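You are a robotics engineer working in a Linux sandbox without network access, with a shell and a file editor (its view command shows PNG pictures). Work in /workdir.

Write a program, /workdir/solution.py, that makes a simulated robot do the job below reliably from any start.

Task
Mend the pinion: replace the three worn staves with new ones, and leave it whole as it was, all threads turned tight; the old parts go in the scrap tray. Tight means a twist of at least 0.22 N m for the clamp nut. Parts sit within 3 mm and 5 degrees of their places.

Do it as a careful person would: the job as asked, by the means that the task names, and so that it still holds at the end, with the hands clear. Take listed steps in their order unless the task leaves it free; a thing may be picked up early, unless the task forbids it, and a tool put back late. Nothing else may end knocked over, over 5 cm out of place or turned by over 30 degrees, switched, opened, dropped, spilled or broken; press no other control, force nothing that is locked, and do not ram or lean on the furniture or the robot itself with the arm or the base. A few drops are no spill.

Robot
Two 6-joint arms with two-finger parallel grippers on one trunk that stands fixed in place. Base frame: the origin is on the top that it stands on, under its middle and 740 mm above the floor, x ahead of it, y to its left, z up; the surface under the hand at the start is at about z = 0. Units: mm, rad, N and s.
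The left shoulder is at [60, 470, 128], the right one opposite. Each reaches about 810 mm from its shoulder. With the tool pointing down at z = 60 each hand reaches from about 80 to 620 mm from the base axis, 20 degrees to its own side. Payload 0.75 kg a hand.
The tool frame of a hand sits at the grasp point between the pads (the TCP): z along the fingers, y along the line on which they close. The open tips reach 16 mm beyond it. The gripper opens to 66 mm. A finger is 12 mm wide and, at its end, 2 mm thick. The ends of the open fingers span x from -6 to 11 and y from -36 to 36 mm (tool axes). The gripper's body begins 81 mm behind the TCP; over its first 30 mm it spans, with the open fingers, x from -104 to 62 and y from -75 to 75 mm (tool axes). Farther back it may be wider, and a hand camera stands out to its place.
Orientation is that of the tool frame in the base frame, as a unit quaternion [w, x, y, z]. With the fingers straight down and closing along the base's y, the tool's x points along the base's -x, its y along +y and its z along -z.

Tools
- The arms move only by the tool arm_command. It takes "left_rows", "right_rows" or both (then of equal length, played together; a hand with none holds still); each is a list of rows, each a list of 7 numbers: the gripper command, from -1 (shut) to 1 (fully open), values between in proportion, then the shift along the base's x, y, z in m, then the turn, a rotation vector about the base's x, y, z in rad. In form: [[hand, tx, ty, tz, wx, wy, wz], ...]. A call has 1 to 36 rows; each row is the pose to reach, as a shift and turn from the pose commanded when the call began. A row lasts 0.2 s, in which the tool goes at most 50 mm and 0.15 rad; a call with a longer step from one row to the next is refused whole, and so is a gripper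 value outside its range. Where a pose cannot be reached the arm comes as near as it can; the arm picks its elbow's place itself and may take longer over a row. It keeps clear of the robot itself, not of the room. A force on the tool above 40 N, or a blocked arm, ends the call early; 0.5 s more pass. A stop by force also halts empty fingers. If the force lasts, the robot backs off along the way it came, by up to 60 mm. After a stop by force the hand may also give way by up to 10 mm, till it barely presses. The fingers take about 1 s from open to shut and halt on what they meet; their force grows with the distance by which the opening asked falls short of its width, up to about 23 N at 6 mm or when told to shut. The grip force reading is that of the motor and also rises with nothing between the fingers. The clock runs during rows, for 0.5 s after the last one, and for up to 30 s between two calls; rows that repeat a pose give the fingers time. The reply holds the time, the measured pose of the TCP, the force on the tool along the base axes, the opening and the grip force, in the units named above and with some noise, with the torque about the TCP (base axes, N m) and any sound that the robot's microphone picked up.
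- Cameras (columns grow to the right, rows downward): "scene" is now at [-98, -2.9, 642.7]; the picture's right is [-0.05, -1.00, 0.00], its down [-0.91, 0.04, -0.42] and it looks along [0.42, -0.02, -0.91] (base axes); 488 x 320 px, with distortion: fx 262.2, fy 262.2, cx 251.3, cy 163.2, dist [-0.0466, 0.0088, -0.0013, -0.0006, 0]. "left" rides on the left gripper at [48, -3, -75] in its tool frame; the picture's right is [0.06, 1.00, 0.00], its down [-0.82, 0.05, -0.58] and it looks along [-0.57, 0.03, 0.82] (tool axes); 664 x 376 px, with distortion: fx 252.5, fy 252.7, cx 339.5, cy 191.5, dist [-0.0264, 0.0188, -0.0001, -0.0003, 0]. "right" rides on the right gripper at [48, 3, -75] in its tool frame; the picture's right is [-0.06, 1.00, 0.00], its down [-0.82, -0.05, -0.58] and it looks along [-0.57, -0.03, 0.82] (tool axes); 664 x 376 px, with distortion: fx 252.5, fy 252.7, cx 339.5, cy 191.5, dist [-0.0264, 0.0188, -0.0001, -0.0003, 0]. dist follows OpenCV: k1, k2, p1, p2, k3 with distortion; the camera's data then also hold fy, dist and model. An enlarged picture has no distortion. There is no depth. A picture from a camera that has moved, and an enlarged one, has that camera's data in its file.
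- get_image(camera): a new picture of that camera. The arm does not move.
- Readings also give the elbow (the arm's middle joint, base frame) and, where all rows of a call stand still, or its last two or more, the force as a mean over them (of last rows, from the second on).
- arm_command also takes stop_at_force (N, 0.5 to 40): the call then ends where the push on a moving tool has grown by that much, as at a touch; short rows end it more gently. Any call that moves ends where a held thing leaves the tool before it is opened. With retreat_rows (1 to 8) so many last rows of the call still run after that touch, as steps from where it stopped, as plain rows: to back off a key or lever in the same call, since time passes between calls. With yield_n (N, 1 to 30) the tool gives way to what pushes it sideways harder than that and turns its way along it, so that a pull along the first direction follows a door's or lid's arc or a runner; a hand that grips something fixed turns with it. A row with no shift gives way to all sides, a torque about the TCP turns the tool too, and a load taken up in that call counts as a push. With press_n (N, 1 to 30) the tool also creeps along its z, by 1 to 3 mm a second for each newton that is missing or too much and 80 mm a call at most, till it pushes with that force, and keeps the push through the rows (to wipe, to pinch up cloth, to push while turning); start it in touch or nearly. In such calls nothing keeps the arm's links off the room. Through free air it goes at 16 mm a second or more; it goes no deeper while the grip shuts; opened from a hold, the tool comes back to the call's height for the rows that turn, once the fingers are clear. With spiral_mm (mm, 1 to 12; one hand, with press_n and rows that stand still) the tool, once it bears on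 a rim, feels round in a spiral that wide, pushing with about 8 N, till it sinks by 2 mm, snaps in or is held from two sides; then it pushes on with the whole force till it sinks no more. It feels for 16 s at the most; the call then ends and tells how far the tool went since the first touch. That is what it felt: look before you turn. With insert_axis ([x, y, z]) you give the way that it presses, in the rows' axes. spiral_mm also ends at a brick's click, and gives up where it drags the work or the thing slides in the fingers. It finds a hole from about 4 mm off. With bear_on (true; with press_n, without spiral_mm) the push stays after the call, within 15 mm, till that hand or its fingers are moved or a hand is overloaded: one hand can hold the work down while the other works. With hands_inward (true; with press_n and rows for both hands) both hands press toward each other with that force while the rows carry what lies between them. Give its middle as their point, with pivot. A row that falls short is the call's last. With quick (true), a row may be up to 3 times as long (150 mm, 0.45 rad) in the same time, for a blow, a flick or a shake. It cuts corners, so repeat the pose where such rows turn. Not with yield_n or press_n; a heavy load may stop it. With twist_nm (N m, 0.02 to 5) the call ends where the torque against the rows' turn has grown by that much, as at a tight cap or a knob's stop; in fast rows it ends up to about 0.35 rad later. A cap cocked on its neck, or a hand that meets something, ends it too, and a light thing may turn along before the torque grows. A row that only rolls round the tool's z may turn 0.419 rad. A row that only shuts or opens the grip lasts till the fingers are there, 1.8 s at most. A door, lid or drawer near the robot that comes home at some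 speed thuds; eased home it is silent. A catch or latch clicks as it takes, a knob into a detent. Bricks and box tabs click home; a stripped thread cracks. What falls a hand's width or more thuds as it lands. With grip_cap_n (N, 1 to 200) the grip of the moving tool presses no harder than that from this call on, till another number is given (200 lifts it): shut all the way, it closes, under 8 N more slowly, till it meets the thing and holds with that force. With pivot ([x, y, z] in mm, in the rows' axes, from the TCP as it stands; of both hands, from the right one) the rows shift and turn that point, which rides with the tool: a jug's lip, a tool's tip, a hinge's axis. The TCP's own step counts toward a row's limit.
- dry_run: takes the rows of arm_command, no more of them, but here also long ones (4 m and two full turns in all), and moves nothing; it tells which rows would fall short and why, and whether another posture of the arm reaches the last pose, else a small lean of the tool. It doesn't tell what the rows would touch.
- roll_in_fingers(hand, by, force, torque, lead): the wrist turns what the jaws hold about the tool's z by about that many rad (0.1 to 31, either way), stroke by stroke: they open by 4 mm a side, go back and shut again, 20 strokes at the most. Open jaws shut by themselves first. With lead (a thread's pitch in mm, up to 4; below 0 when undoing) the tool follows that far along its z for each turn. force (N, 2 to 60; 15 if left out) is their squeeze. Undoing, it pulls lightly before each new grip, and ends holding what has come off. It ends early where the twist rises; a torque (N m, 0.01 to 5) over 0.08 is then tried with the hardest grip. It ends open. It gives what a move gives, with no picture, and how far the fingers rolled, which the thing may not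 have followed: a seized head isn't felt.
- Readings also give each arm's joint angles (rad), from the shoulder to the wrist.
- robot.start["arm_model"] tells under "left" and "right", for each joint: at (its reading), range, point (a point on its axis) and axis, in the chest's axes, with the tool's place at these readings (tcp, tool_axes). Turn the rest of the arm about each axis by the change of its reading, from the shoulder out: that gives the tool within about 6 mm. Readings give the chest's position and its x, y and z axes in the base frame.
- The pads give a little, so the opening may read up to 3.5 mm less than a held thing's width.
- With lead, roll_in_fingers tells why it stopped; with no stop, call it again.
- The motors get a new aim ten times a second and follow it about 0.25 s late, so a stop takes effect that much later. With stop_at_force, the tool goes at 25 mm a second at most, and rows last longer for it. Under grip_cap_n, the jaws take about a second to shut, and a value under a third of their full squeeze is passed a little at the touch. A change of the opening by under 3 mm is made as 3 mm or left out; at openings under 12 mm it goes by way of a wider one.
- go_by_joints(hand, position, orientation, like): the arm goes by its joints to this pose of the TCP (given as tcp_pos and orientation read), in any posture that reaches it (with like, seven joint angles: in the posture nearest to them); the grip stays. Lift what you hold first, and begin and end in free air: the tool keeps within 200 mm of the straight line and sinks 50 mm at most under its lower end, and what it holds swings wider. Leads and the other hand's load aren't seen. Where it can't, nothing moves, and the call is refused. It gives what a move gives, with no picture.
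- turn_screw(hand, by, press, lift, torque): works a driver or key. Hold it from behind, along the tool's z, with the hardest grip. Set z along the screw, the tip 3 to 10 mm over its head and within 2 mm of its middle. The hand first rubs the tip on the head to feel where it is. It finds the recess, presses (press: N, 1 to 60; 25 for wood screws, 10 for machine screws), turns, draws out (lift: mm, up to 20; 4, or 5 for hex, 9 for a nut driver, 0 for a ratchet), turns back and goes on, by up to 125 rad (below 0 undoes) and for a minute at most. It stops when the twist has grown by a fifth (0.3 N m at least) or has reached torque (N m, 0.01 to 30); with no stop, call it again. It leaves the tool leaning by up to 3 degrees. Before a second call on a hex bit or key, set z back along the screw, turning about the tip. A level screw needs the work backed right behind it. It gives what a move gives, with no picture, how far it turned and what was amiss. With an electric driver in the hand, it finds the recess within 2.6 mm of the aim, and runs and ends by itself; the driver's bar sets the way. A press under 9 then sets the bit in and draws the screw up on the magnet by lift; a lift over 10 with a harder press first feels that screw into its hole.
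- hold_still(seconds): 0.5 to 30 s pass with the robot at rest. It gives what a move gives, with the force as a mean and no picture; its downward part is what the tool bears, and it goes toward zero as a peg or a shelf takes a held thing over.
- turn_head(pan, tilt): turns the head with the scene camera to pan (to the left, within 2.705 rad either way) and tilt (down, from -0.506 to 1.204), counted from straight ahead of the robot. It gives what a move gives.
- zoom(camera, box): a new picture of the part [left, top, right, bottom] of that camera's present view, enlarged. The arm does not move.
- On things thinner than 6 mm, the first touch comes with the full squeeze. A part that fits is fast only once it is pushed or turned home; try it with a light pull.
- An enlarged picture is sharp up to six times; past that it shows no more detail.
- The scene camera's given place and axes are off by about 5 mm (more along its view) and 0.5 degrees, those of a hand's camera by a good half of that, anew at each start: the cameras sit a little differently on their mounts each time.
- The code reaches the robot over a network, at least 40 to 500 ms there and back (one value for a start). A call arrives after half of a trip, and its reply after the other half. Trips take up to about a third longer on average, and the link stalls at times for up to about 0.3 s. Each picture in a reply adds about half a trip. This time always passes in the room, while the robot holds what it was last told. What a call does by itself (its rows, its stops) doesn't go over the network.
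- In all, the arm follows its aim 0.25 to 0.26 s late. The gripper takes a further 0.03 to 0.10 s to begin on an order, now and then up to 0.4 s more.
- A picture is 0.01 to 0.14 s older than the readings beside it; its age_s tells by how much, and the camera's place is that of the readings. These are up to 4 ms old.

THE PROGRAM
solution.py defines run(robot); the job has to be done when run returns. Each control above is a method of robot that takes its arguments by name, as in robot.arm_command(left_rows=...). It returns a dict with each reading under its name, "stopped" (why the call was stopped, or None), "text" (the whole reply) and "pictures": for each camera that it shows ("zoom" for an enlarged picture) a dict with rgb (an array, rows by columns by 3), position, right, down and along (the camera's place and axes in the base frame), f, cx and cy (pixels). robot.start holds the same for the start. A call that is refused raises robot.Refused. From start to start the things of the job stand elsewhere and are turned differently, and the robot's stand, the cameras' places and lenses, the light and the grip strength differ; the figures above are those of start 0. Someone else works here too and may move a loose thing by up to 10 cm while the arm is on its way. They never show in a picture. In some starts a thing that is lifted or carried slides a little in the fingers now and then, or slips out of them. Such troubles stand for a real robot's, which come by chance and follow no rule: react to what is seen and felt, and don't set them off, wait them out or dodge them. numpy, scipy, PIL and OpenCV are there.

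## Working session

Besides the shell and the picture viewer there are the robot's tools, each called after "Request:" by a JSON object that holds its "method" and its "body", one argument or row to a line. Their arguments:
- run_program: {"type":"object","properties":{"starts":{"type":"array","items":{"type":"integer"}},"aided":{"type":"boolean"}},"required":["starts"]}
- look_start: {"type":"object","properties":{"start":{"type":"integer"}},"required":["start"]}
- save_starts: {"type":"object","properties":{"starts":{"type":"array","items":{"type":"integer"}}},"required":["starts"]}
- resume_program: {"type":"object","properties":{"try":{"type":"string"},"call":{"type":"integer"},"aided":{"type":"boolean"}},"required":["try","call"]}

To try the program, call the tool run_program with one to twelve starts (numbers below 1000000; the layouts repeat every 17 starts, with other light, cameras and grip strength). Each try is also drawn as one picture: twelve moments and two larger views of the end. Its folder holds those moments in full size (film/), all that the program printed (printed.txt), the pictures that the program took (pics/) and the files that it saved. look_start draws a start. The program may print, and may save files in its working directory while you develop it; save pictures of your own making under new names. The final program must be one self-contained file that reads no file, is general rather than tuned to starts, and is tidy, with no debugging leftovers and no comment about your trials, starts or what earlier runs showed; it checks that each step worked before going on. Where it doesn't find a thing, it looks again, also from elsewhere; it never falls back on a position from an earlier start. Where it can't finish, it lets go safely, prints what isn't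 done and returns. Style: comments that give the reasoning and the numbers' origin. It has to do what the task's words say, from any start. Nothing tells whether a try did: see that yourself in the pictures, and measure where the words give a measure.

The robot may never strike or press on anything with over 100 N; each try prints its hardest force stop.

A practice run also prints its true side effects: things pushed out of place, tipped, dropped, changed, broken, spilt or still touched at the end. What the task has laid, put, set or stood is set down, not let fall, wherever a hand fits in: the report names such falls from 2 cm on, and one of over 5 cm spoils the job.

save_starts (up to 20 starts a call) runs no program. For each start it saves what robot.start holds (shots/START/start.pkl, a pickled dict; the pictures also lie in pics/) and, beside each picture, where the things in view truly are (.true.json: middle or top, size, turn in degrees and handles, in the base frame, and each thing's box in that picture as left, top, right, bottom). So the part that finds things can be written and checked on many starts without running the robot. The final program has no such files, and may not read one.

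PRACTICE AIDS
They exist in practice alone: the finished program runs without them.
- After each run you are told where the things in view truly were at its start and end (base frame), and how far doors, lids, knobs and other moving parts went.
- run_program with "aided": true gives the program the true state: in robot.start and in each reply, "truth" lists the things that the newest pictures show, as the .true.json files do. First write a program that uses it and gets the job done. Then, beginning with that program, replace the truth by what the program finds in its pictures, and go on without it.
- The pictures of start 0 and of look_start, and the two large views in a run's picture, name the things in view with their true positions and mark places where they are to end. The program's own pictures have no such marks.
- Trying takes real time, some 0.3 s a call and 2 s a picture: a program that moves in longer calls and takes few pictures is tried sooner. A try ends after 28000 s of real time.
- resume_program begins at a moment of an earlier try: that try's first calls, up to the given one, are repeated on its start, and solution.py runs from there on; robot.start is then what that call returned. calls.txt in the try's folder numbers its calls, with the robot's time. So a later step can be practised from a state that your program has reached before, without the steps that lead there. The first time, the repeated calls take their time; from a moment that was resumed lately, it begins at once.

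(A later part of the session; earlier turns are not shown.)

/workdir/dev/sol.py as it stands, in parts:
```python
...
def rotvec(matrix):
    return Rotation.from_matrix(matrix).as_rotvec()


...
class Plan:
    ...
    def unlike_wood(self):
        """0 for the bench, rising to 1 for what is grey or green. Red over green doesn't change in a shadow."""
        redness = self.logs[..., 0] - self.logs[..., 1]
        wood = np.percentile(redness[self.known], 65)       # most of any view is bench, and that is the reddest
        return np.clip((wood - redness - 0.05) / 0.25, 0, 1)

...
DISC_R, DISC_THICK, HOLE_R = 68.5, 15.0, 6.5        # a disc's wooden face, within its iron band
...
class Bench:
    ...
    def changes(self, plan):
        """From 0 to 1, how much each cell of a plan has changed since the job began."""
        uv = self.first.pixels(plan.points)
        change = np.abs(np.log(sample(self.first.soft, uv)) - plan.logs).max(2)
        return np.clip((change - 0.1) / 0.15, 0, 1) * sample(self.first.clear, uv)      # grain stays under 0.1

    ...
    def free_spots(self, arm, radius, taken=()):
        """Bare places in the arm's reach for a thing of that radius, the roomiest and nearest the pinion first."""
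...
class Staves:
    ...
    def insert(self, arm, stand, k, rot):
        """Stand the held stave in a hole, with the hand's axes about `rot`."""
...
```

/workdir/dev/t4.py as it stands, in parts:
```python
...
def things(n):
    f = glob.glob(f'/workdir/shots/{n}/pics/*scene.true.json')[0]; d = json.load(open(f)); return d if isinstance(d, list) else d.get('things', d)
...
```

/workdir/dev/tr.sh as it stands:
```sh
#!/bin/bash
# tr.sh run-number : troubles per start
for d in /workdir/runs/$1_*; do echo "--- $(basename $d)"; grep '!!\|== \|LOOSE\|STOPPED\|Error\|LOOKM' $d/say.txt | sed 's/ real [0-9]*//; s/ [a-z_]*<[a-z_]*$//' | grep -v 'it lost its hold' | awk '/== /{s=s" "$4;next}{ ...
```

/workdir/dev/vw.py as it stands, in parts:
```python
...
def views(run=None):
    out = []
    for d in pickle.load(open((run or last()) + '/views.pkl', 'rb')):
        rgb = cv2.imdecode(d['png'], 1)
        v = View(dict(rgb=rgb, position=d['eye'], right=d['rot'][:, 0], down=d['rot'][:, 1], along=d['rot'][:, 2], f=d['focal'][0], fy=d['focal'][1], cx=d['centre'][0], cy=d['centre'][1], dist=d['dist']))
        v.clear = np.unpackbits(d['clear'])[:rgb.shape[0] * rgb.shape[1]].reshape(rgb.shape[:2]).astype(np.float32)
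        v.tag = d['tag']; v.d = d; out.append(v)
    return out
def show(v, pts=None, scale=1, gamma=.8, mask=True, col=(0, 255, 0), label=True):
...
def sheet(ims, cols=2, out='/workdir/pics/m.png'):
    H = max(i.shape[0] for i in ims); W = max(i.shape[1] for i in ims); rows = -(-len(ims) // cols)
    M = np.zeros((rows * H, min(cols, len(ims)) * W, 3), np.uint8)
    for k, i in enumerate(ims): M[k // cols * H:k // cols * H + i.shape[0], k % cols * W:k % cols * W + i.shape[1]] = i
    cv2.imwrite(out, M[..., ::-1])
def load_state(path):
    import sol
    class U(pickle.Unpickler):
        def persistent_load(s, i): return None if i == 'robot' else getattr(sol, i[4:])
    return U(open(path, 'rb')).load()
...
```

```bash
cd /workdir && cut -c1-230 runs/047_start12/say.txt | head -50; echo; dev/tr.sh 047 | cut -c1-170 | head -70
```

```text
[0 0s] == survey real 0
[0 0s] CHECKPOINT survey
[3 3s] FIT find_fingers<survey [ -2.14  -3.09 -10.07] moved [-5.01 -2.91 -5.98] [ 0.2  -0.12 -1.12] share 0.69 n 54
[3 3s] FIT find_fingers<survey [-5.63 -0.01  0.19] moved [-5.63 -0.01  0.19] [0.14 0.1  0.11] share 0.93 n 78
[3 3s] FIT find_fingers<survey [-5.63 -0.02  0.18] moved [-2.75 -0.2  -3.91] [0.13 0.06 0.11] share 0.94 n 79
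[6 6s] FIT find_fingers<survey [ 1.59 -0.31 -9.01] moved [-1.27 -0.48 -4.92] [ 0.57 -0.15 -0.9 ] share 0.74 n 58
[6 6s] FIT find_fingers<survey [-1.62  2.73  0.88] moved [-1.62  2.73  0.88] [-0.14  0.18  0.05] share 0.99 n 82
[6 6s] FIT find_fingers<survey [-1.62  2.73  0.87] moved [ 1.25  2.91 -3.22] [-0.13  0.17  0.06] share 0.99 n 82
[8 7s] LEAFLET [ 550.85 -224.62   -2.94] 0.93
[9 7s] FIT find_pinion<survey [291.27  42.69 112.85] moved [-0.73 -1.31 -1.15] [-0.26  0.28  0.26] share 0.88 n 239
[10 7s] LEAFLET [ 550.9  -224.59   -2.92] 0.94
[10 7s] OBLONG rack [226. 291.   0.] 100.00
[11 7s] LEAFLET [ 550.92 -224.56   -2.87] 0.94
[11 7s] OBLONG tray [ 274. -237.    0.] 120.00
[12 15s]   r.travel (1) calibrate pos [273.9   4.  233. ] lag [ 0.2 -1.2 -0.1] w 66.00 tz 0.02 
[13 15s] FIT calibrate<survey [300.79  40.85 112.36] moved [10.35 -1.75 -1.64] [-1.03 -1.75 -2.35] share 0.88 n 225
[13 15s] CAL right 0.02 [-0.2  -0.15 -0.05  2.2   0.04 -1.79] [ 0.09 -3.3  -0.01] [ 49.66   0.37 -75.76]
[14 20s]   r.travel (1) calibrate pos [310.3   6.6 217.9] lag [-0.  -2.2  4.4] w 66.00 tz -0.01 
[15 20s] FIT calibrate<survey [291.19  42.46 114.47] moved [ 0.75 -0.14  0.47] [ 0.11 -0.3  -0.1 ] share 0.84 n 205
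[15 20s] CAL right 0.26 [-0.1  -0.1  -0.06  2.19  0.23 -1.75] [ 1.02 -3.21  0.  ] [ 49.63   0.3  -75.76]
[16 27s]   r.travel (1) calibrate pos [250.3  34.5 214.3] lag [-1.6 -0.5  0.9] w 66.00 tz 0.10 
[17 27s] FIT calibrate<survey [289.4   41.46 116.39] moved [-1.05 -1.14  2.39] [-0.4   0.01 -0.24] share 0.78 n 183
[17 27s] CAL right 1.64 [-0.33 -0.07  0.01  2.33 -0.02 -1.97] [-0.09 -3.34 -0.09] [ 49.43   0.46 -75.71]
[18 32s]   r.travel (1) calibrate pos [255.7 -35.2 205.2] lag [-0.7 -2.1 -4.8] w 66.00 tz 0.04 
[19 32s] FIT calibrate<survey [290.48  41.96 114.77] moved [ 0.03 -0.64  0.77] [ 0.15 -0.39  0.  ] share 0.73 n 146
[19 32s] CAL right 1.53 [-0.11 -0.11 -0.02  2.34  0.18 -1.72] [ 2.3  -3.31 -0.44] [ 49.44   0.5  -75.54]
[20 36s]   r.travel (1) calibrate pos [300.7 -17.2 225.5] lag [-0.2 -1.7  0.5] w 66.00 tz -0.02 
[21 36s] FIT calibrate<survey [290.76  42.68 113.47] moved [ 0.32  0.08 -0.53] [-0.05  0.18  0.1 ] share 0.82 n 193
[21 36s] CAL right 1.61 [-0.25 -0.13 -0.01  2.37  0.17 -1.83] [ 1.13 -2.86 -0.47] [ 49.38   0.55 -75.51]
[22 41s]   r.travel (1) calibrate pos [239.5  12.9 224.7] lag [-0.6  1.  -0.3] w 66.00 tz 0.00 
[23 41s] FIT calibrate<survey [290.57  43.03 114.05] moved [0.12 0.43 0.05] [ 0.2  -0.23 -0.1 ] share 0.76 n 176
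[23 41s] CAL right 1.62 [-0.36 -0.14 -0.    2.44  0.19 -1.96] [ 0.49 -2.48 -0.44] [ 49.33   0.52 -75.51]
[23 41s] !! Trouble the right arm could not be calibrated calibrate<survey
[25 44s]   r.fingers 66.00 (1) come_clear pos [239.5  12.6 224.9] lag [-0.6  0.8 -0.1] w 66.00 tz 0.01 
[26 46s]   r.glide (1) come_clear pos [238.4  10.5 257.2] lag [-1.7 -1.4  2.2] w 66.00 tz 0.14 
[26 46s] Traceback (most recent call last):
  File "solution.py", line 2286, in run
    try: main(Spy(robot))
         ~~~~^^^^^^^^^^^^
  File "solution.py", line 2247, in main
    bench = Bench(robot); attempt(bench, bench.survey); clamp = Clamp(bench); arm = clamp.arm
                          ~~~~~~~^^^^^^^^^^^^^^^^^^^^^
  File "solution.py", line 2225, in attempt
    return _attempt(bench, step, *d)
  File "solution.py", line 2082, in attempt
    return step(*details)
  File "solution.py", line 1155, in survey
    self.calibrate(self.use(arm))
    ~~~~~~~~~~~~~~^^^^^^^^^^^^^^^
  File "solution.py", line 1188, in calibrate

--- 047_start0
 == survey nut_off take_nut
[138 371s] !! SLIP nut 38 [228.  59. 229.]
 == nut_off take_nut
[196 519s] !! SLIP nut 100 [274. 100. 228.]
 == nut_off
[256 695s] STOPPED arm_command stopped in row 11 (left hand): the held thing left the tool; the commanded pose is now the measured one
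[256 695s] !! Mishap the left arm was stopped: stopped in row 11 (left hand): the held thing left the tool; the commanded pose is now the measured one
[275 746s] STOPPED arm_command stopped in row 11 (left hand): the force on the tool passed its limit at 40 N (the readings are from after the stop); t
[275 746s] !! Mishap the left arm was stopped: stopped in row 11 (left hand): the force on the tool passed its limit at 40 N (the readings are from af
[293 796s] STOPPED arm_command stopped in row 8 (left hand): the force on the tool passed its limit at 40 N (the readings are from after the stop); th
[293 796s] !! Mishap the left arm was stopped: stopped in row 8 (left hand): the force on the tool passed its limit at 40 N (the readings are from aft
[306 832s] STOPPED arm_command stopped in row 24 (left hand): the force on the tool passed its limit at 56 N (the readings are from after the stop); t
[306 832s] !! Mishap the left arm was stopped: stopped in row 24 (left hand): the force on the tool passed its limit at 56 N (the readings are from af
[324 877s] STOPPED arm_command stopped in row 7 (left hand): the force on the tool passed its limit at 41 N (the readings are from after the stop); th
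[324 877s] !! Mishap the left arm was stopped: stopped in row 7 (left hand): the force on the tool passed its limit at 41 N (the readings are from aft
[337 913s] STOPPED arm_command stopped in row 24 (left hand): the force on the tool passed its limit at 64 N (the readings are from after the stop); t
[337 913s] !! Mishap the left arm was stopped: stopped in row 24 (left hand): the force on the tool passed its limit at 64 N (the readings are from af
[350 947s] STOPPED arm_command stopped in row 24 (left hand): the force on the tool passed its limit at 59 N (the readings are from after the stop); t
[350 947s] !! Mishap the left arm was stopped: stopped in row 24 (left hand): the force on the tool passed its limit at 59 N (the readings are from af
[363 982s] STOPPED arm_command stopped in row 24 (left hand): the force on the tool passed its limit at 60 N (the readings are from after the stop); t
[363 982s] !! Mishap the left arm was stopped: stopped in row 24 (left hand): the force on the tool passed its limit at 60 N (the readings are from af
[376 1016s] STOPPED arm_command stopped in row 24 (left hand): the force on the tool passed its limit at 59 N (the readings are from after the stop); 
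[376 1016s] !! Mishap the left arm was stopped: stopped in row 24 (left hand): the force on the tool passed its limit at 59 N (the readings are from a
[389 1050s] STOPPED arm_command stopped in row 24 (left hand): the force on the tool passed its limit at 55 N (the readings are from after the stop); 
[389 1050s] !! Mishap the left arm was stopped: stopped in row 24 (left hand): the force on the tool passed its limit at 55 N (the readings are from a
 == disc_off
--- 047_start1
 == survey nut_off take_nut
[133 344s] !! SLIP nut 108 [302. -98. 228.]
 == nut_off
[175 454s] !! Trouble the nut was not found
 == disc_off
[189 486s] !! Trouble there is no free place on the bench
[193 496s] !! Trouble there is no free place on the bench
 ==
--- 047_start12
 == survey
[23 41s] !! Trouble the right arm could not be calibrated
 ==
--- 047_start16
 == survey nut_off take_nut
[146 383s] !! SLIP nut 23 [299. -84. 227.]
 == nut_off take_nut
[212 548s] !! SLIP nut 16 [298. -78. 228.]
 == nut_off
[235 612s] !! Trouble the hand finds no room at the nut
 == disc_off
```

```bash
cd /workdir && sed -n '/SLIP nut 100/,$p' runs/047_start0/say.txt | grep -v 'LEAFLET\|TEXT\|STOPPED' | awk '/FIT see_nut/{ if ($0 ~ /share 0\.[5-9]/) print; next} {print}' | cut -c1-190 | sed -n '1,200p' | grep -n '' | sed -n '12,95p'
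```

```text
12:[219 580s]   l.travel (1) look_down pos [269.2 -49.8 196.3] lag [1.2 0.1 0.8] w 66.00 tz -0.05 
13:[221 590s]   l.travel (1) use pos [288.  400.2 321.9] lag [-2.   0.2  1.9] w 66.00 tz 0.04 
14:[223 591s] SPOTS 295 [array([112., 252.,   0.])]
15:[224 591s] SPOTS 332 [array([388., 108.,   0.])]
16:[225 598s]   l.travel (1) look_down pos [280.7 -46.  196.2] lag [-3.3  1.3  5.5] w 66.00 tz -0.06 
17:[227 606s]   l.travel (1) look_down pos [229.4  24.5 331. ] lag [-1.   1.   1.3] w 66.00 tz 0.02 
18:[229 610s]   l.travel (1) look_down pos [ 163.1 -148.5  189.8] lag [-4.   1.2  3.6] w 66.00 tz -0.06 
19:[231 620s]   l.travel (1) look_down pos [ 170.5 -146.8  184.4] lag [ 0.5  0.7 -0.8] w 66.00 tz 0.01 
20:[233 630s]   l.travel (1) use pos [288.1 400.7 320.9] lag [-1.9  0.7  0.9] w 66.00 tz -0.01 
21:[241 646s]   l.travel (1) look_down pos [152.7  70.1 351.1] lag [-2.   1.3  0.5] w 66.00 tz -0.01 
22:[243 652s]   l.travel (1) look_down pos [271.4 -48.5 200.6] lag [0.4 1.3 5. ] w 66.00 tz 0.04 
23:[245 661s]   l.travel (1) look_down pos [271.9 -43.3 193.7] lag [ 0.7  0.9 -1.1] w 66.00 tz 0.04 
24:[247 670s]   l.travel (1) look_down pos [266.4  64.3 222.8] lag [-0.7  0.2  1.3] w 66.00 tz -0.04 
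25:[249 676s]   l.travel (1) look_down pos [285.9 116.6 132.5] lag [-0.8  1.7  1. ] w 66.00 tz 0.05 
26:[250 676s] FIT see_nut<spot_nut [273.25 105.84  12.11] moved [-1.17  1.26  0.11] [ 0.05  1.38 82.09] share 0.67 n 222
27:[250 676s] GRIP pick_up<<genexpr> left [275.07 105.73  20.78] side -8.55 lean 35.24 room 1.10
28:[251 683s]   l.travel (1) come_down pos [276.4 108.3  51.7] lag [1.2 2.1 0.9] w 66.00 tz 0.08 
29:[253 688s]   l.place (2) come_down pos [274.9 105.9  47.6] lag [-0.1 -0.1 -0.5] w 66.00 tz -0.02 
30:[254 690s]   l.lower (1) come_down pos [275.2 105.7  20.2] lag [ 0.1 -0.1 -0.6] w 66.00 tz 0.07 
31:[255 693s]   l.fingers 0 (1) seize pos [275.5 105.4  20.1] lag [ 0.4 -0.4 -0.7] w 53.20 tz 0.03 
32:[256 695s] !! Mishap the left arm was stopped: stopped in row 11 (left hand): the held thing left the tool; the commanded pose is now the measured one play<follow
33:[258 699s]   l.fingers 26.00 (1) come_clear pos [276.5 104.5  45.4] lag [ 3.2 -3.  10.7] w 26.00 tz -0.02 
34:[259 702s]   l.glide (1) come_clear pos [276.  104.2  73.9] lag [ 2.8 -3.3  9.3] w 26.00 tz 0.01 
35:[262 710s]   l.travel (3) look_down pos [285.1 116.1 131.9] lag [-0.4 -0.1  0.3] w 66.00 tz 0.00 
36:[263 710s] FIT see_nut<find_nut [271.48  98.01  11.92] moved [-1.77 -7.83 -0.2 ] [ 0.21  1.51 82.63] share 0.69 n 232
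37:[264 717s]   l.travel (1) use pos [289.9 401.2 321. ] lag [-0.1  1.2  1. ] w 66.00 tz -0.08 
38:[266 719s] SPOTS 307 [array([112., 252.,   0.])]
39:[267 719s] SPOTS 326 [array([400., 108.,   0.])]
40:[268 727s]   l.travel (1) look_down pos [283.  107.9 132.1] lag [-0.9 -0.3  0.6] w 66.00 tz -0.06 
41:[269 727s] FIT see_nut<find_nut [271.43  98.15  11.86] moved [-0.05  0.14 -0.14] [ 0.16  1.4  82.37] share 0.66 n 219
42:[269 727s] GRIP pick_up<<genexpr> left [273.61  97.99  20.34] side -8.37 lean 41.07 room 0.02
43:[270 734s]   l.travel (1) come_down pos [276.3  99.2  50.2] lag [ 2.7  0.7 -0.1] w 66.00 tz 0.03 
44:[274 742s]   l.place (4) come_down pos [276.   99.1  50.3] lag [0.9 0.3 0.8] w 65.80 tz 0.07 
45:[275 746s] !! Mishap the left arm was stopped: stopped in row 11 (left hand): the force on the tool passed its limit at 40 N (the readings are from after the stop); the commanded pose is now
46:[277 749s]   l.fingers 66.00 (1) come_clear pos [275.6  99.5  27.8] lag [-3.  -4.3  5.6] w 66.00 tz 0.04 
47:[278 751s]   l.glide (1) come_clear pos [278.3  97.4  64.9] lag [-0.4 -6.4 12.7] w 66.00 tz -0.01 
48:[281 759s]   l.travel (3) look_down pos [277.5 108.2 125.3] lag [-6.3 -0.1 -6.2] w 66.00 tz 0.02 
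49:[282 759s] FIT see_nut<find_nut [271.73  98.13  11.86] moved [ 0.3  -0.03 -0.14] [-0.09  0.93 82.34] share 0.63 n 210
50:[282 759s] FIT see_nut<find_nut [271.73  98.12  11.81] moved [ 0.3  -0.03 -0.19] [-0.14  1.09 82.35] share 0.63 n 209
51:[282 759s] FIT see_nut<find_nut [271.85  99.07  12.18] moved [0.41 0.92 0.18] [10.46 -9.05 83.54] share 0.58 n 187
52:[283 770s]   l.travel (1) use pos [289.9 398.3 317.5] lag [-0.1 -1.7 -2.5] w 66.00 tz -0.06 
53:[284 770s] SPOTS 303 [array([112., 252.,   0.])]
54:[285 770s] SPOTS 326 [array([400., 108.,   0.])]
55:[286 778s]   l.travel (1) look_down pos [278.4 107.  125.3] lag [-5.7 -1.3 -6.3] w 66.00 tz 0.06 
56:[287 778s] FIT see_nut<find_nut [271.94  98.08  11.74] moved [ 0.21 -0.05 -0.26] [-0.12  1.46 82.56] share 0.67 n 223
57:[287 778s] GRIP pick_up<<genexpr> left None
58:[287 778s] GRIP pick_up<<genexpr> left None
59:[287 778s] GRIP pick_up<<genexpr> left None
60:[287 778s] GRIP pick_up<<genexpr> left [274.11  97.96  20.22] side -8.36 lean 40.91 room 0.21
61:[288 786s]   l.travel (1) come_down pos [273.  100.   53.2] lag [-1.1  1.4  3. ] w 65.60 tz -0.02 
62:[292 794s]   l.place (4) come_down pos [276.2  98.5  50.1] lag [0.8 0.  0.8] w 65.60 tz 0.06 
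63:[293 796s] !! Mishap the left arm was stopped: stopped in row 8 (left hand): the force on the tool passed its limit at 40 N (the readings are from after the stop); the commanded pose is now 
64:[295 799s]   l.fingers 66.00 (1) come_clear pos [276.9  98.6  48.9] lag [-6.  -4.  -3.5] w 66.00 tz -0.03 
65:[296 802s]   l.glide (1) come_clear pos [277.2  97.3  77.9] lag [-5.7 -5.3 -4.5] w 66.00 tz 0.01 
66:[299 810s]   l.travel (3) look_down pos [277.1 105.2 117.9] lag [ -7.2  -3.  -13.7] w 66.00 tz 0.03 
67:[300 810s] FIT see_nut<find_nut [271.17  99.04  12.48] moved [-0.77  0.96  0.48] [ 0.55  1.24 82.63] share 0.69 n 230
68:[301 817s]   l.travel (1) use pos [294.3 395.7 311.8] lag [ 4.3 -4.3 -8.2] w 66.00 tz 0.04 
69:[302 817s] SPOTS 306 [array([112., 252.,   0.])]
70:[303 817s] SPOTS 325 [array([400., 108.,   0.])]
71:[304 826s]   l.travel (1) look_down pos [275.7 106.3 118.4] lag [ -7.9  -3.  -13.6] w 66.00 tz 0.08 
72:[305 826s] FIT see_nut<find_nut [271.51  98.55  11.57] moved [ 0.34 -0.49 -0.91] [ 0.02  1.43 82.53] share 0.72 n 240
73:[305 826s] GRIP pick_up<<genexpr> left None
74:[305 826s] GRIP pick_up<<genexpr> left None
75:[305 826s] GRIP pick_up<<genexpr> left None
76:[305 826s] GRIP pick_up<<genexpr> left [273.68  98.41  20.05] side -8.31 lean 40.98 room 0.36
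77:[306 832s] !! Mishap the left arm was stopped: stopped in row 24 (left hand): the force on the tool passed its limit at 56 N (the readings are from after the stop); the commanded pose is now
78:[308 835s]   l.fingers 66.00 (1) come_clear pos [269.3  96.9 147.7] lag [-5.7 -5.  -3.4] w 66.00 tz 0.01 
79:[309 837s]   l.glide (1) come_clear pos [269.7  96.5 176.7] lag [-5.4 -5.4 -4.5] w 66.00 tz 0.09 
80:[312 844s]   l.travel (3) look_down pos [276.5 106.4 117.5] lag [ -7.4  -2.3 -14.1] w 66.00 tz 0.02 
81:[313 844s] FIT see_nut<find_nut [271.99  99.06  11.95] moved [ 0.48  0.51 -0.05] [ 0.04  1.28 82.68] share 0.67 n 223
82:[314 852s]   l.travel (1) use pos [294.1 396.6 311.7] lag [ 4.1 -3.4 -8.3] w 66.00 tz -0.07 
83:[315 852s] SPOTS 302 [array([112., 252.,   0.])]
84:[316 852s] SPOTS 325 [array([400., 108.,   0.])]
85:[317 860s]   l.travel (1) look_down pos [277.7 107.1 118.8] lag [ -6.6  -2.2 -12.8] w 66.00 tz -0.05 
86:[318 860s] FIT see_nut<find_nut [271.51  99.07  12.19] moved [-0.48  0.01  0.19] [-0.05  1.6  82.55] share 0.68 n 226
87:[318 860s] GRIP pick_up<<genexpr> left None
88:[318 860s] GRIP pick_up<<genexpr> left None
89:[318 860s] GRIP pick_up<<genexpr> left [273.69  98.95  20.67] side -8.43 lean 41.03 room 0.64
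90:[319 867s]   l.travel (1) come_down pos [272.8 100.2  52.9] lag [-0.9  0.6  2.2] w 65.00 tz -0.08 
91:[323 876s]   l.place (4) come_down pos [275.3  99.1  50.5] lag [ 0.6 -0.1  0.7] w 65.00 tz -0.01 
92:[324 877s] !! Mishap the left arm was stopped: stopped in row 7 (left hand): the force on the tool passed its limit at 41 N (the readings are from after the stop); the commanded pose is now 
93:[326 880s]   l.fingers 66.00 (1) come_clear pos [276.1  99.7  49.9] lag [ -8.3  -3.9 -10.1] w 66.00 tz 0.01 
94:[327 883s]   l.glide (1) come_clear pos [277.5  97.8  76.6] lag [ -6.9  -5.9 -13.4] w 66.00 tz -0.03 
95:[330 891s]   l.travel (3) look_down pos [275.3 105.8 112.1] lag [ -8.6  -3.5 -19.6] w 66.00 tz 0.05 
```

```bash
cd /workdir && grep -v 'LEAFLET\|FIT see_nut' runs/047_start1/say.txt | sed -n '/SLIP nut/,$p' | cut -c1-170 | tail -22; grep 'SPOTS\|set_down' runs/047_start1/say.txt runs/046_start1/say.txt| cut -c1-200; echo; echo "final CAL residuals"; for f in runs/04[2-6]_*/say.txt; do grep CAL $f | awk '{r[$4]=$5; n[$4]++} END{for(k in r) printf "%s/%d\n", r[k], n[k]}'; done | sort | tr '\n' ' '
```

```text
[189 486s] GRIP set_down<disc_off right None
[189 486s] !! Trouble there is no free place on the bench set_down<disc_off
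[191 490s]   r.glide (1) come_clear pos [247.   -7.4 239.8] lag [ 0.3 -0.1 -2.3] w 41.10 tz 0.02 
[191 490s] OUT NUT the nut was not found DISC there is no free place on the bench
[192 496s]   r.travel (1) use pos [ 290.6 -400.2  319.3] lag [ 0.6 -0.2 -0.7] w 41.10 tz -0.04 
[193 496s] SPOTS 0 []
[193 496s] GRIP set_down<let_go right None
[193 496s] !! Trouble there is no free place on the bench set_down<let_go
[193 496s] Traceback (most recent call last):
  File "solution.py", line 2286, in run
    try: main(Spy(robot))
         ~~~~^^^^^^^^^^^^
  File "solution.py", line 2281, in main
    bench.let_go()
    ~~~~~~~~~~~~^^
  File "solution.py", line 1273, in let_go
    self.set_down(arm, self.free_spots(arm, DISC_R))
    ~~~~~~~~~~~~~^^^^^^^^^^^^^^^^^^^^^^^^^^^^^^^^^^^
  File "solution.py", line 1258, in set_down
    raise Trouble('there is no free place on the bench')
<run_path>.Trouble: there is no free place on the bench

runs/047_start1/say.txt:[82 214s] SPOTS 51 [array([  40., -192.,    0.])]
runs/047_start1/say.txt:[83 214s] SPOTS 26 [array([ 352., -144.,    0.])]
runs/047_start1/say.txt:[108 285s] GRIP set_down<nut_off right [ 341.23 -155.94   24.09] side -168.19 lean 0.08 room 17.99
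runs/047_start1/say.txt:[109 292s]   r.travel (1) set_down pos [ 343.  -157.5   54.5] lag [ 1.8 -1.5  0.4] w 53.30 tz 0.01 
runs/047_start1/say.txt:[110 294s]   r.place (1) set_down pos [ 340.2 -157.7   52.8] lag [0. 0. 0.] w 53.30 tz 0.01 
runs/047_start1/say.txt:[111 296s]   r.lower (1) set_down pos [ 341.5 -155.3   40.2] lag [0.3 0.6 1.1] w 53.30 tz -0.02 
runs/047_start1/say.txt:[121 313s]   r.touch 35 (10) set_down pos [ 341.7 -153.7   26.1] lag [0.4 2.3 3.9] w 53.30 tz -0.07 True
runs/047_start1/say.txt:[122 314s]   r.fingers 66.00 (1) set_down pos [ 341.8 -153.7   26. ] lag [0.6 1.5 2. ] w 65.90 tz -0.07 
runs/047_start1/say.txt:[123 316s]   r.lift 40 (1) set_down pos [ 342.7 -153.7   65.7] lag [1.5 1.6 1.7] w 65.90 tz -0.06 
runs/047_start1/say.txt:[181 464s] SPOTS 0 []
runs/047_start1/say.txt:[189 486s] GRIP set_down<disc_off right None
runs/047_start1/say.txt:[189 486s] !! Trouble there is no free place on the bench set_down<disc_off
runs/047_start1/say.txt:[193 496s] SPOTS 0 []
runs/047_start1/say.txt:[193 496s] GRIP set_down<let_go right None
runs/047_start1/say.txt:[193 496s] !! Trouble there is no free place on the bench set_down<let_go
runs/047_start1/say.txt:    self.set_down(arm, self.free_spots(arm, DISC_R))
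runs/047_start1/say.txt:  File "solution.py", line 1258, in set_down
runs/046_start1/say.txt:[89 228s] SPOTS 51 [array([  40., -192.,    0.])]
runs/046_start1/say.txt:[90 228s] SPOTS 26 [array([ 352., -144.,    0.])]
runs/046_start1/say.txt:[112 292s] GRIP set_down<nut_off right [ 353.63 -142.44   22.18] side -137.05 lean 0.03 room 24.18
runs/046_start1/say.txt:[113 299s]   r.travel (1) set_down pos [ 355.2 -142.4   52. ] lag [ 1.6  0.  -0.1] w 53.30 tz -0.04 
runs/046_start1/say.txt:[114 301s]   r.place (1) set_down pos [ 354.1 -143.2   52.9] lag [0. 0. 0.] w 53.30 tz -0.03 
runs/046_start1/say.txt:[115 303s]   r.lower (1) set_down pos [ 352.5 -141.4   36.5] lag [-1.1  1.  -0.6] w 53.30 tz -0.07 
runs/046_start1/say.txt:[124 318s]   r.touch 35 (9) set_down pos [ 354.7 -141.4   21.7] lag [1.1 1.1 1.2] w 53.30 tz -0.10 True
runs/046_start1/say.txt:[125 319s]   r.fingers 66.00 (1) set_down pos [ 354.9 -141.3   21.6] lag [0.8 0.5 1. ] w 65.90 tz -0.06 
runs/046_start1/say.txt:[126 321s]   r.lift 40 (1) set_down pos [ 353.9 -142.8   60.3] lag [-0.2 -0.9 -0.4] w 65.90 tz -0.05 
runs/046_start1/say.txt:[166 414s] SPOTS 51 [array([  40., -192.,    0.])]
runs/046_start1/say.txt:[167 414s] SPOTS 10 [array([ 352., -168.,    0.])]
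runs/046_start1/say.txt:[174 437s] GRIP set_down<nut_off right [ 340.78 -155.24   20.6 ] side -138.21 lean -17.46 room 17.51
runs/046_start1/say.txt:[176 447s]   r.travel (2) set_down pos [ 341.5 -155.7   50.1] lag [ 0.7 -0.5 -0.5] w 53.30 tz 0.05 
runs/046_start1/say.txt:[177 449s]   r.place (1) set_down pos [ 342.7 -154.7   49.8] lag [0. 0. 0.] w 53.30 tz 0.02 
runs/046_start1/say.txt:[178 451s]   r.lower (1) set_down pos [ 339.2 -154.7   37.5] lag [-1.6  0.6  1.9] w 53.30 tz -0.01 
runs/046_start1/say.txt:[188 468s]   r.touch 35 (10) set_down pos [ 339.8 -154.    19.7] lag [-1.   1.3  1.6] w 53.30 tz 0.00 True
runs/046_start1/say.txt:[189 469s]   r.fingers 66.00 (1) set_down pos [ 339.8 -154.    19.7] lag [1.2 1.5 1.5] w 65.90 tz -0.05 
runs/046_start1/say.txt:[190 471s]   r.lift 40 (1) set_down pos [ 339.5 -154.4   59.2] lag [0.9 1.1 1. ] w 65.90 tz -0.02 
runs/046_start1/say.txt:[223 561s] SPOTS 51 [array([  40., -192.,    0.])]
runs/046_start1/say.txt:[224 561s] SPOTS 15 [array([ 364., -144.,    0.])]
runs/046_start1/say.txt:[245 628s] SPOTS 51 [array([  40., -192.,    0.])]
runs/046_start1/say.txt:[246 628s] SPOTS 14 [array([ 364., -156.,    0.])]
runs/046_start1/say.txt:[258 669s] SPOTS 51 [array([  40., -192.,    0.])]
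runs/046_start1/say.txt:[259 669s] SPOTS 16 [array([ 364., -144.,    0.])]
runs/046_start1/say.txt:[275 719s] SPOTS 51 [array([  40., -192.,    0.])]
runs/046_start1/say.txt:[276 719s] SPOTS 14 [array([ 364., -156.,    0.])]
runs/046_start1/say.txt:[288 759s] SPOTS 51 [array([  40., -192.,    0.])]
runs/046_start1/say.txt:[289 759s] SPOTS 14 [array([ 364., -156.,    0.])]
runs/046_start1/say.txt:[304 810s] SPOTS 51 [array([  40., -192.,    0.])]
runs/046_start1/say.txt:[305 810s] SPOTS 15 [array([ 364., -156.,    0.])]
runs/046_start1/say.txt:[321 862s] SPOTS 51 [array([  40., -192.,    0.])]
runs/046_start1/say.txt:[322 862s] SPOTS 15 [array([ 364., -156.,    0.])]
runs/046_start1/say.txt:[336 912s] SPOTS 51 [array([  40., -192.,    0.])]
runs/046_start1/say.txt:[337 912s] SPOTS 14 [array([ 364., -156.,    0.])]
runs/046_start1/say.txt:[349 954s] SPOTS 51 [array([  40., -192.,    0.])]
runs/046_start1/say.txt:[350 954s] SPOTS 14 [array([ 364., -156.,    0.])]
runs/046_start1/say.txt:[362 994s] SPOTS 51 [array([  40., -192.,    0.])]
runs/046_start1/say.txt:[363 994s] SPOTS 13 [array([ 364., -156.,    0.])]
runs/046_start1/say.txt:[377 1036s] SPOTS 51 [array([  40., -192.,    0.])]
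runs/046_start1/say.txt:[385 1059s] GRIP set_down<disc_off right [  41.4  -189.85   35.09] side -126.01 lean 0.07 room 39.78
runs/046_start1/say.txt:[386 1065s]   r.travel (1) set_down pos [  41.2 -193.2   61.8] lag [-0.2 -3.4 -3.3] w 41.10 tz 0.04 
runs/046_start1/say.txt:[387 1067s]   r.place (1) set_down pos [  43.7 -195.6   62.2] lag [0. 0. 0.] w 41.10 tz -0.01 
runs/046_start1/say.txt:[388 1069s]   r.lower (1) set_down pos [  40.4 -189.4   51. ] lag [-1.   0.4  0.9] w 41.10 tz 0.05 
runs/046_start1/say.txt:[398 1085s]   r.touch 35 (10) set_down pos [  38.7 -187.7   35.9] lag [-2.7  2.1  2.5] w 40.70 tz -0.09 True
runs/046_start1/say.txt:[399 1087s]   r.fingers 66.00 (1) set_down pos [  39.  -188.7   35.9] lag [ 0.5 -1.8  1. ] w 65.90 tz 0.03 
runs/046_start1/say.txt:[400 1089s]   r.lift 40 (1) set_down pos [  38.8 -188.    75.5] lag [ 0.2 -1.2  0.7] w 65.90 tz 0.04 

final CAL residuals
0.23/4 0.23/4 0.25/4 0.25/4 0.28/4 0.30/4 0.31/4 0.32/4 0.34/4 0.35/4 0.37/4 0.39/4 0.40/4 0.40/4 0.43/4 0.43/4 0.43/4 0.45/4 0.45/4 0.45/4 0.45/4 0.45/4 0.46/4 0.46/4 0.46/4 0.46/4 0.48/4 0.48/4 0.48/4 0.50/4 0.50/4 0.50/4 0.51/4 0.51/4 0.52/4 0.53/4 0.53/4 0.53/4 0.53/4 0.53/4 0.53/4 0.55/4 0.55/4 0.55/4 0.55/4 0.56/4 0.56/4 0.57/4 0.57/4 0.57/4 0.58/4 0.58/4 0.59/4 0.60/4 0.61/4 0.61/4 0.62/4 0.63/4 0.64/4 0.64/4 0.65/4 0.66/4 0.66/4 0.67/4 0.67/4 0.69/4 0.69/4 0.70/4 0.72/4 0.72/4 0.73/4 0.73/4 0.75/4 0.76/4 0.79/4 0.80/4 0.81/4 0.81/4 0.81/4 1.15/4 
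```

```bash
cd /workdir && sed -n '/SLIP nut/,$p' runs/047_start1/say.txt | awk '/FIT see_nut/{ if ($0 ~ /share 0\.(4[4-9]|[5-9])/) print; next} {print}' | cut -c1-170 | head -50; cat > /tmp/v.py <<'EOF'
import sys; sys.path.insert(0,'/workdir/dev')
from vw import *
V=[v for v in views('/workdir/runs/047_start1') if v.tag=='overview']
print([v.d['call'] for v in V])
sheet([show(v,None,1.4) for v in (V[0],V[-2])],2)
EOF
python3 /tmp/v.py
```

```text
[133 344s] !! SLIP nut 108 [302. -98. 228.]
[135 347s]   r.fingers 66.00 (1) come_clear pos [302.2 -97.7 228.1] lag [-1.7  0.4  0. ] w 65.90 tz 0.00 
[136 349s]   r.glide (1) come_clear pos [302.5 -98.8 259. ] lag [-1.5 -0.7  0.9] w 65.90 tz -0.01 
[138 349s] == nut_off real 216
[138 349s] CHECKPOINT nut_off
[139 353s]   r.travel (1) look_down pos [248.3  -6.  234.1] lag [-1.6 -1.   4.3] w 65.90 tz 0.00 
[140 353s] FIT see_nut<find_nut [239.39 -16.2  166.51] moved [-3.96 -6.88 -7.49] [ 4.68  8.07 70.07] share 0.44 n 110
[141 360s]   r.travel (1) look_down pos [194.  -71.6 371.2] lag [-1.1 -0.5 -2.9] w 65.90 tz 0.11 
[143 365s]   r.travel (1) use pos [ 288.9 -399.7  318.3] lag [-1.1  0.3 -1.7] w 65.90 tz -0.02 
[144 365s] LEAFLET [ 509.43 -272.74    1.66] 0.97
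[146 367s] LEAFLET [ 508.22 -274.26    0.9 ] 0.98
[148 370s] LEAFLET [ 511.11 -271.46    2.52] 0.99
[150 372s] LEAFLET [ 509.11 -270.95    1.08] 0.99
[151 378s]   r.travel (1) look_down pos [198.1 -51.8 349.6] lag [-3.6  0.   2.1] w 65.90 tz -0.04 
[153 382s]   r.travel (1) look_down pos [324.  -29.2 222.8] lag [ 2.6 -0.4  0. ] w 65.90 tz 0.07 
[155 387s]   r.travel (1) look_down pos [222.4  62.4 220.1] lag [-1.6 -1.1  3.5] w 65.90 tz 0.06 
[157 392s]   r.travel (1) look_down pos [352.9 121.8 114.2] lag [ 1.  -1.2 -1.3] w 65.90 tz 0.04 
[159 403s]   r.travel (1) look_down pos [375.2 145.1  50.1] lag [ 0.5 -0.6 -7.1] w 65.90 tz -0.05 
[162 416s]   r.travel (2) look_down pos [123.4  25.3 221.1] lag [-0.5 -0.7 -1.7] w 65.90 tz 0.03 
[164 422s]   r.travel (1) look_down pos [ 116.  -100.4  223.3] lag [-0.9  1.5  0.4] w 65.90 tz -0.01 
[166 426s]   r.travel (1) look_down pos [ 238.5 -131.4  223.4] lag [-0.7  0.2  0.6] w 65.90 tz -0.03 
[168 431s]   r.travel (1) look_down pos [316.3 113.6 189.1] lag [0.5 0.  4.5] w 65.90 tz 0.07 
[170 434s]   r.travel (1) look_down pos [345.2 115.7 115.6] lag [ 3.6 -2.9  0.1] w 65.90 tz -0.02 
[172 443s]   r.travel (1) look_down pos [356.9 116.5 118.4] lag [1.  0.1 0.8] w 65.90 tz 0.04 
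[174 454s]   r.travel (1) look_down pos [ 176.2 -273.4  224.7] lag [-0.  -0.3  1.9] w 65.90 tz -0.08 
[175 454s] !! Trouble the nut was not found find_nut<nut_off
[177 456s]   r.fingers 66.00 (1) come_clear pos [ 176.3 -273.3  224.6] lag [-0.  -0.3  1.8] w 65.90 tz -0.05 
[178 459s]   r.glide (1) come_clear pos [ 176.3 -274.   252.4] lag [-0.  -1.  -0.4] w 65.90 tz 0.01 
[178 459s] == disc_off real 308
[178 459s] CHECKPOINT disc_off
[179 463s]   r.travel (1) use pos [ 290.8 -402.8  321.1] lag [ 0.8 -2.8  1.1] w 65.90 tz -0.07 
[181 464s] LEAFLET [ 509.89 -273.15    1.3 ] 0.97
[181 464s] SPOTS 0 []
[182 470s]   r.travel (1) look_down pos [231.8 -17.6 247.9] lag [-2.  -2.2  3.1] w 65.90 tz -0.05 
[183 470s] FIT see_disc<find_disc [243.51  -9.02 113.4 ] moved [ 0.15  0.3  -0.6 ] [ 0.11  0.11 89.7 ] share 0.92 n 309
[183 470s] GRIP pick_up<take_disc right [246.63  -7.29 149.39] side -150.30 lean -0.12 room 99.97
[184 473s]   r.travel (1) come_down pos [248.4  -6.2 178.2] lag [ 1.8  1.1 -1.2] w 65.90 tz 0.02 
[185 475s]   r.place (1) come_down pos [246.6  -7.3 178.7] lag [0. 0. 0.] w 65.90 tz -0.02 
[186 478s]   r.lower (1) come_down pos [245.6  -9.1 146.4] lag [-1.  -1.8 -3. ] w 65.90 tz 0.06 
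[187 480s]   r.fingers 0 (1) seize pos [246.4  -7.8 146.3] lag [-0.2 -0.5 -3. ] w 41.10 tz 0.00 
[188 483s]   r.lift 20 (1) pick_up pos [246.4  -7.1 172.3] lag [-0.2  0.2  2.9] w 41.10 tz -0.04 
[189 486s]   r.lift 42.73 (1) take_disc pos [246.3  -8.3 208.9] lag [-0.4 -1.  -3.2] w 41.10 tz 0.04 
[189 486s] GRIP set_down<disc_off right None
[189 486s] !! Trouble there is no free place on the bench set_down<disc_off
[191 490s]   r.glide (1) come_clear pos [247.   -7.4 239.8] lag [ 0.3 -0.1 -2.3] w 41.10 tz 0.02 
[191 490s] OUT NUT the nut was not found DISC there is no free place on the bench
[192 496s]   r.travel (1) use pos [ 290.6 -400.2  319.3] lag [ 0.6 -0.2 -0.7] w 41.10 tz -0.04 
[193 496s] LEAFLET [ 509.79 -273.12    1.28] 0.93
[193 496s] SPOTS 0 []
[193 496s] GRIP set_down<let_go right None
[8, 10, 11, 82, 83, 144, 146, 148, 150, 181, 193]
```

View /workdir/pics/m.png

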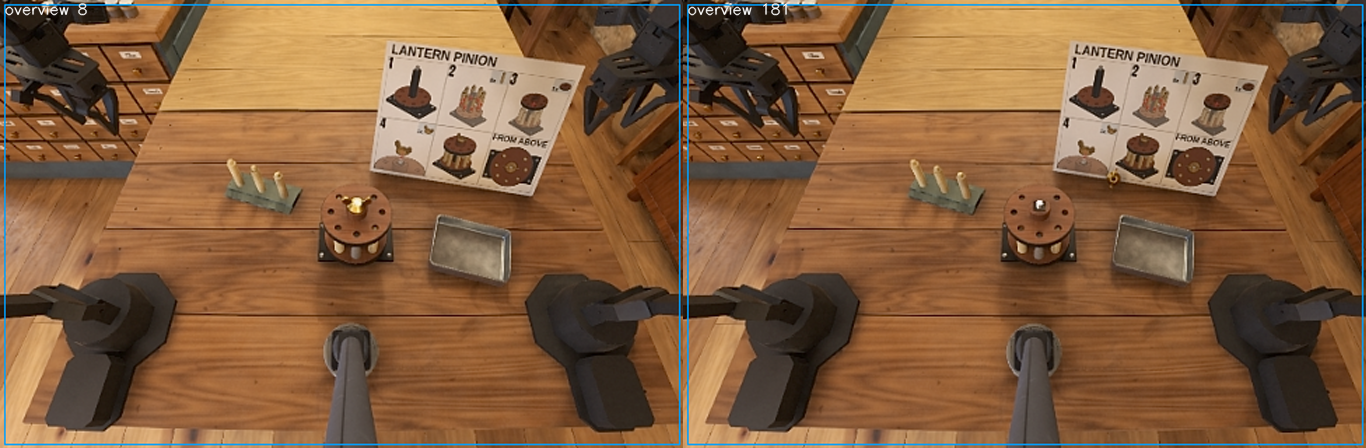

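```bash
cd /workdir && cat > /tmp/t.py <<'EOF'
import sys; sys.path.insert(0,'/workdir/dev')
from vw import *
bench,clamp,_=load_state('/workdir/runs/047_start1/state_disc_off_178.pkl'); arm=clamp.arm
V=[v for v in views('/workdir/runs/047_start1') if v.tag=='overview']
for k,p in bench.things.items(): print(k,p.mean(0),p.min(0),p.max(0))
ims=[]
for v in (V[3],V[-2]):
    print(v.d['call'],v.eye,np.degrees(rotvec(v.rot@V[0].rot.T)))
    plan=bench.plan(v,0)
    ims.append(cv2.resize((np.dstack([plan.unlike_wood(),bench.changes(plan),plan.known*.5])*255).astype(np.uint8)[::-1,::-1],None,fx=2,fy=2))
    bench.overviews=lambda v=v: iter([v])
    print(len(bench.free_spots(arm,DISC_R)))
sheet(ims,2)
EOF
python3 /tmp/t.py
```

```text
leaflet [ 479.15 -264.95  132.72] [ 361.71 -507.57    0.65] [656.51 -34.34 266.01]
pinion [243.35  -9.32 110.01] [169.85 -82.5   18.75] [316.85  63.87 164.  ]
rack [379.   225.    51.82] [311.66 127.2   16.  ] [446.34 322.8  105.  ]
tray [ 217. -264.   35.] [ 132.95 -362.37   35.  ] [ 301.05 -165.63   35.  ]
82 [-91.8  -0.  648.3] [0. 0. 0.]
51
181 [-91.7  -0.1 648.3] [-0.   -0.06 -0.03]
0
```

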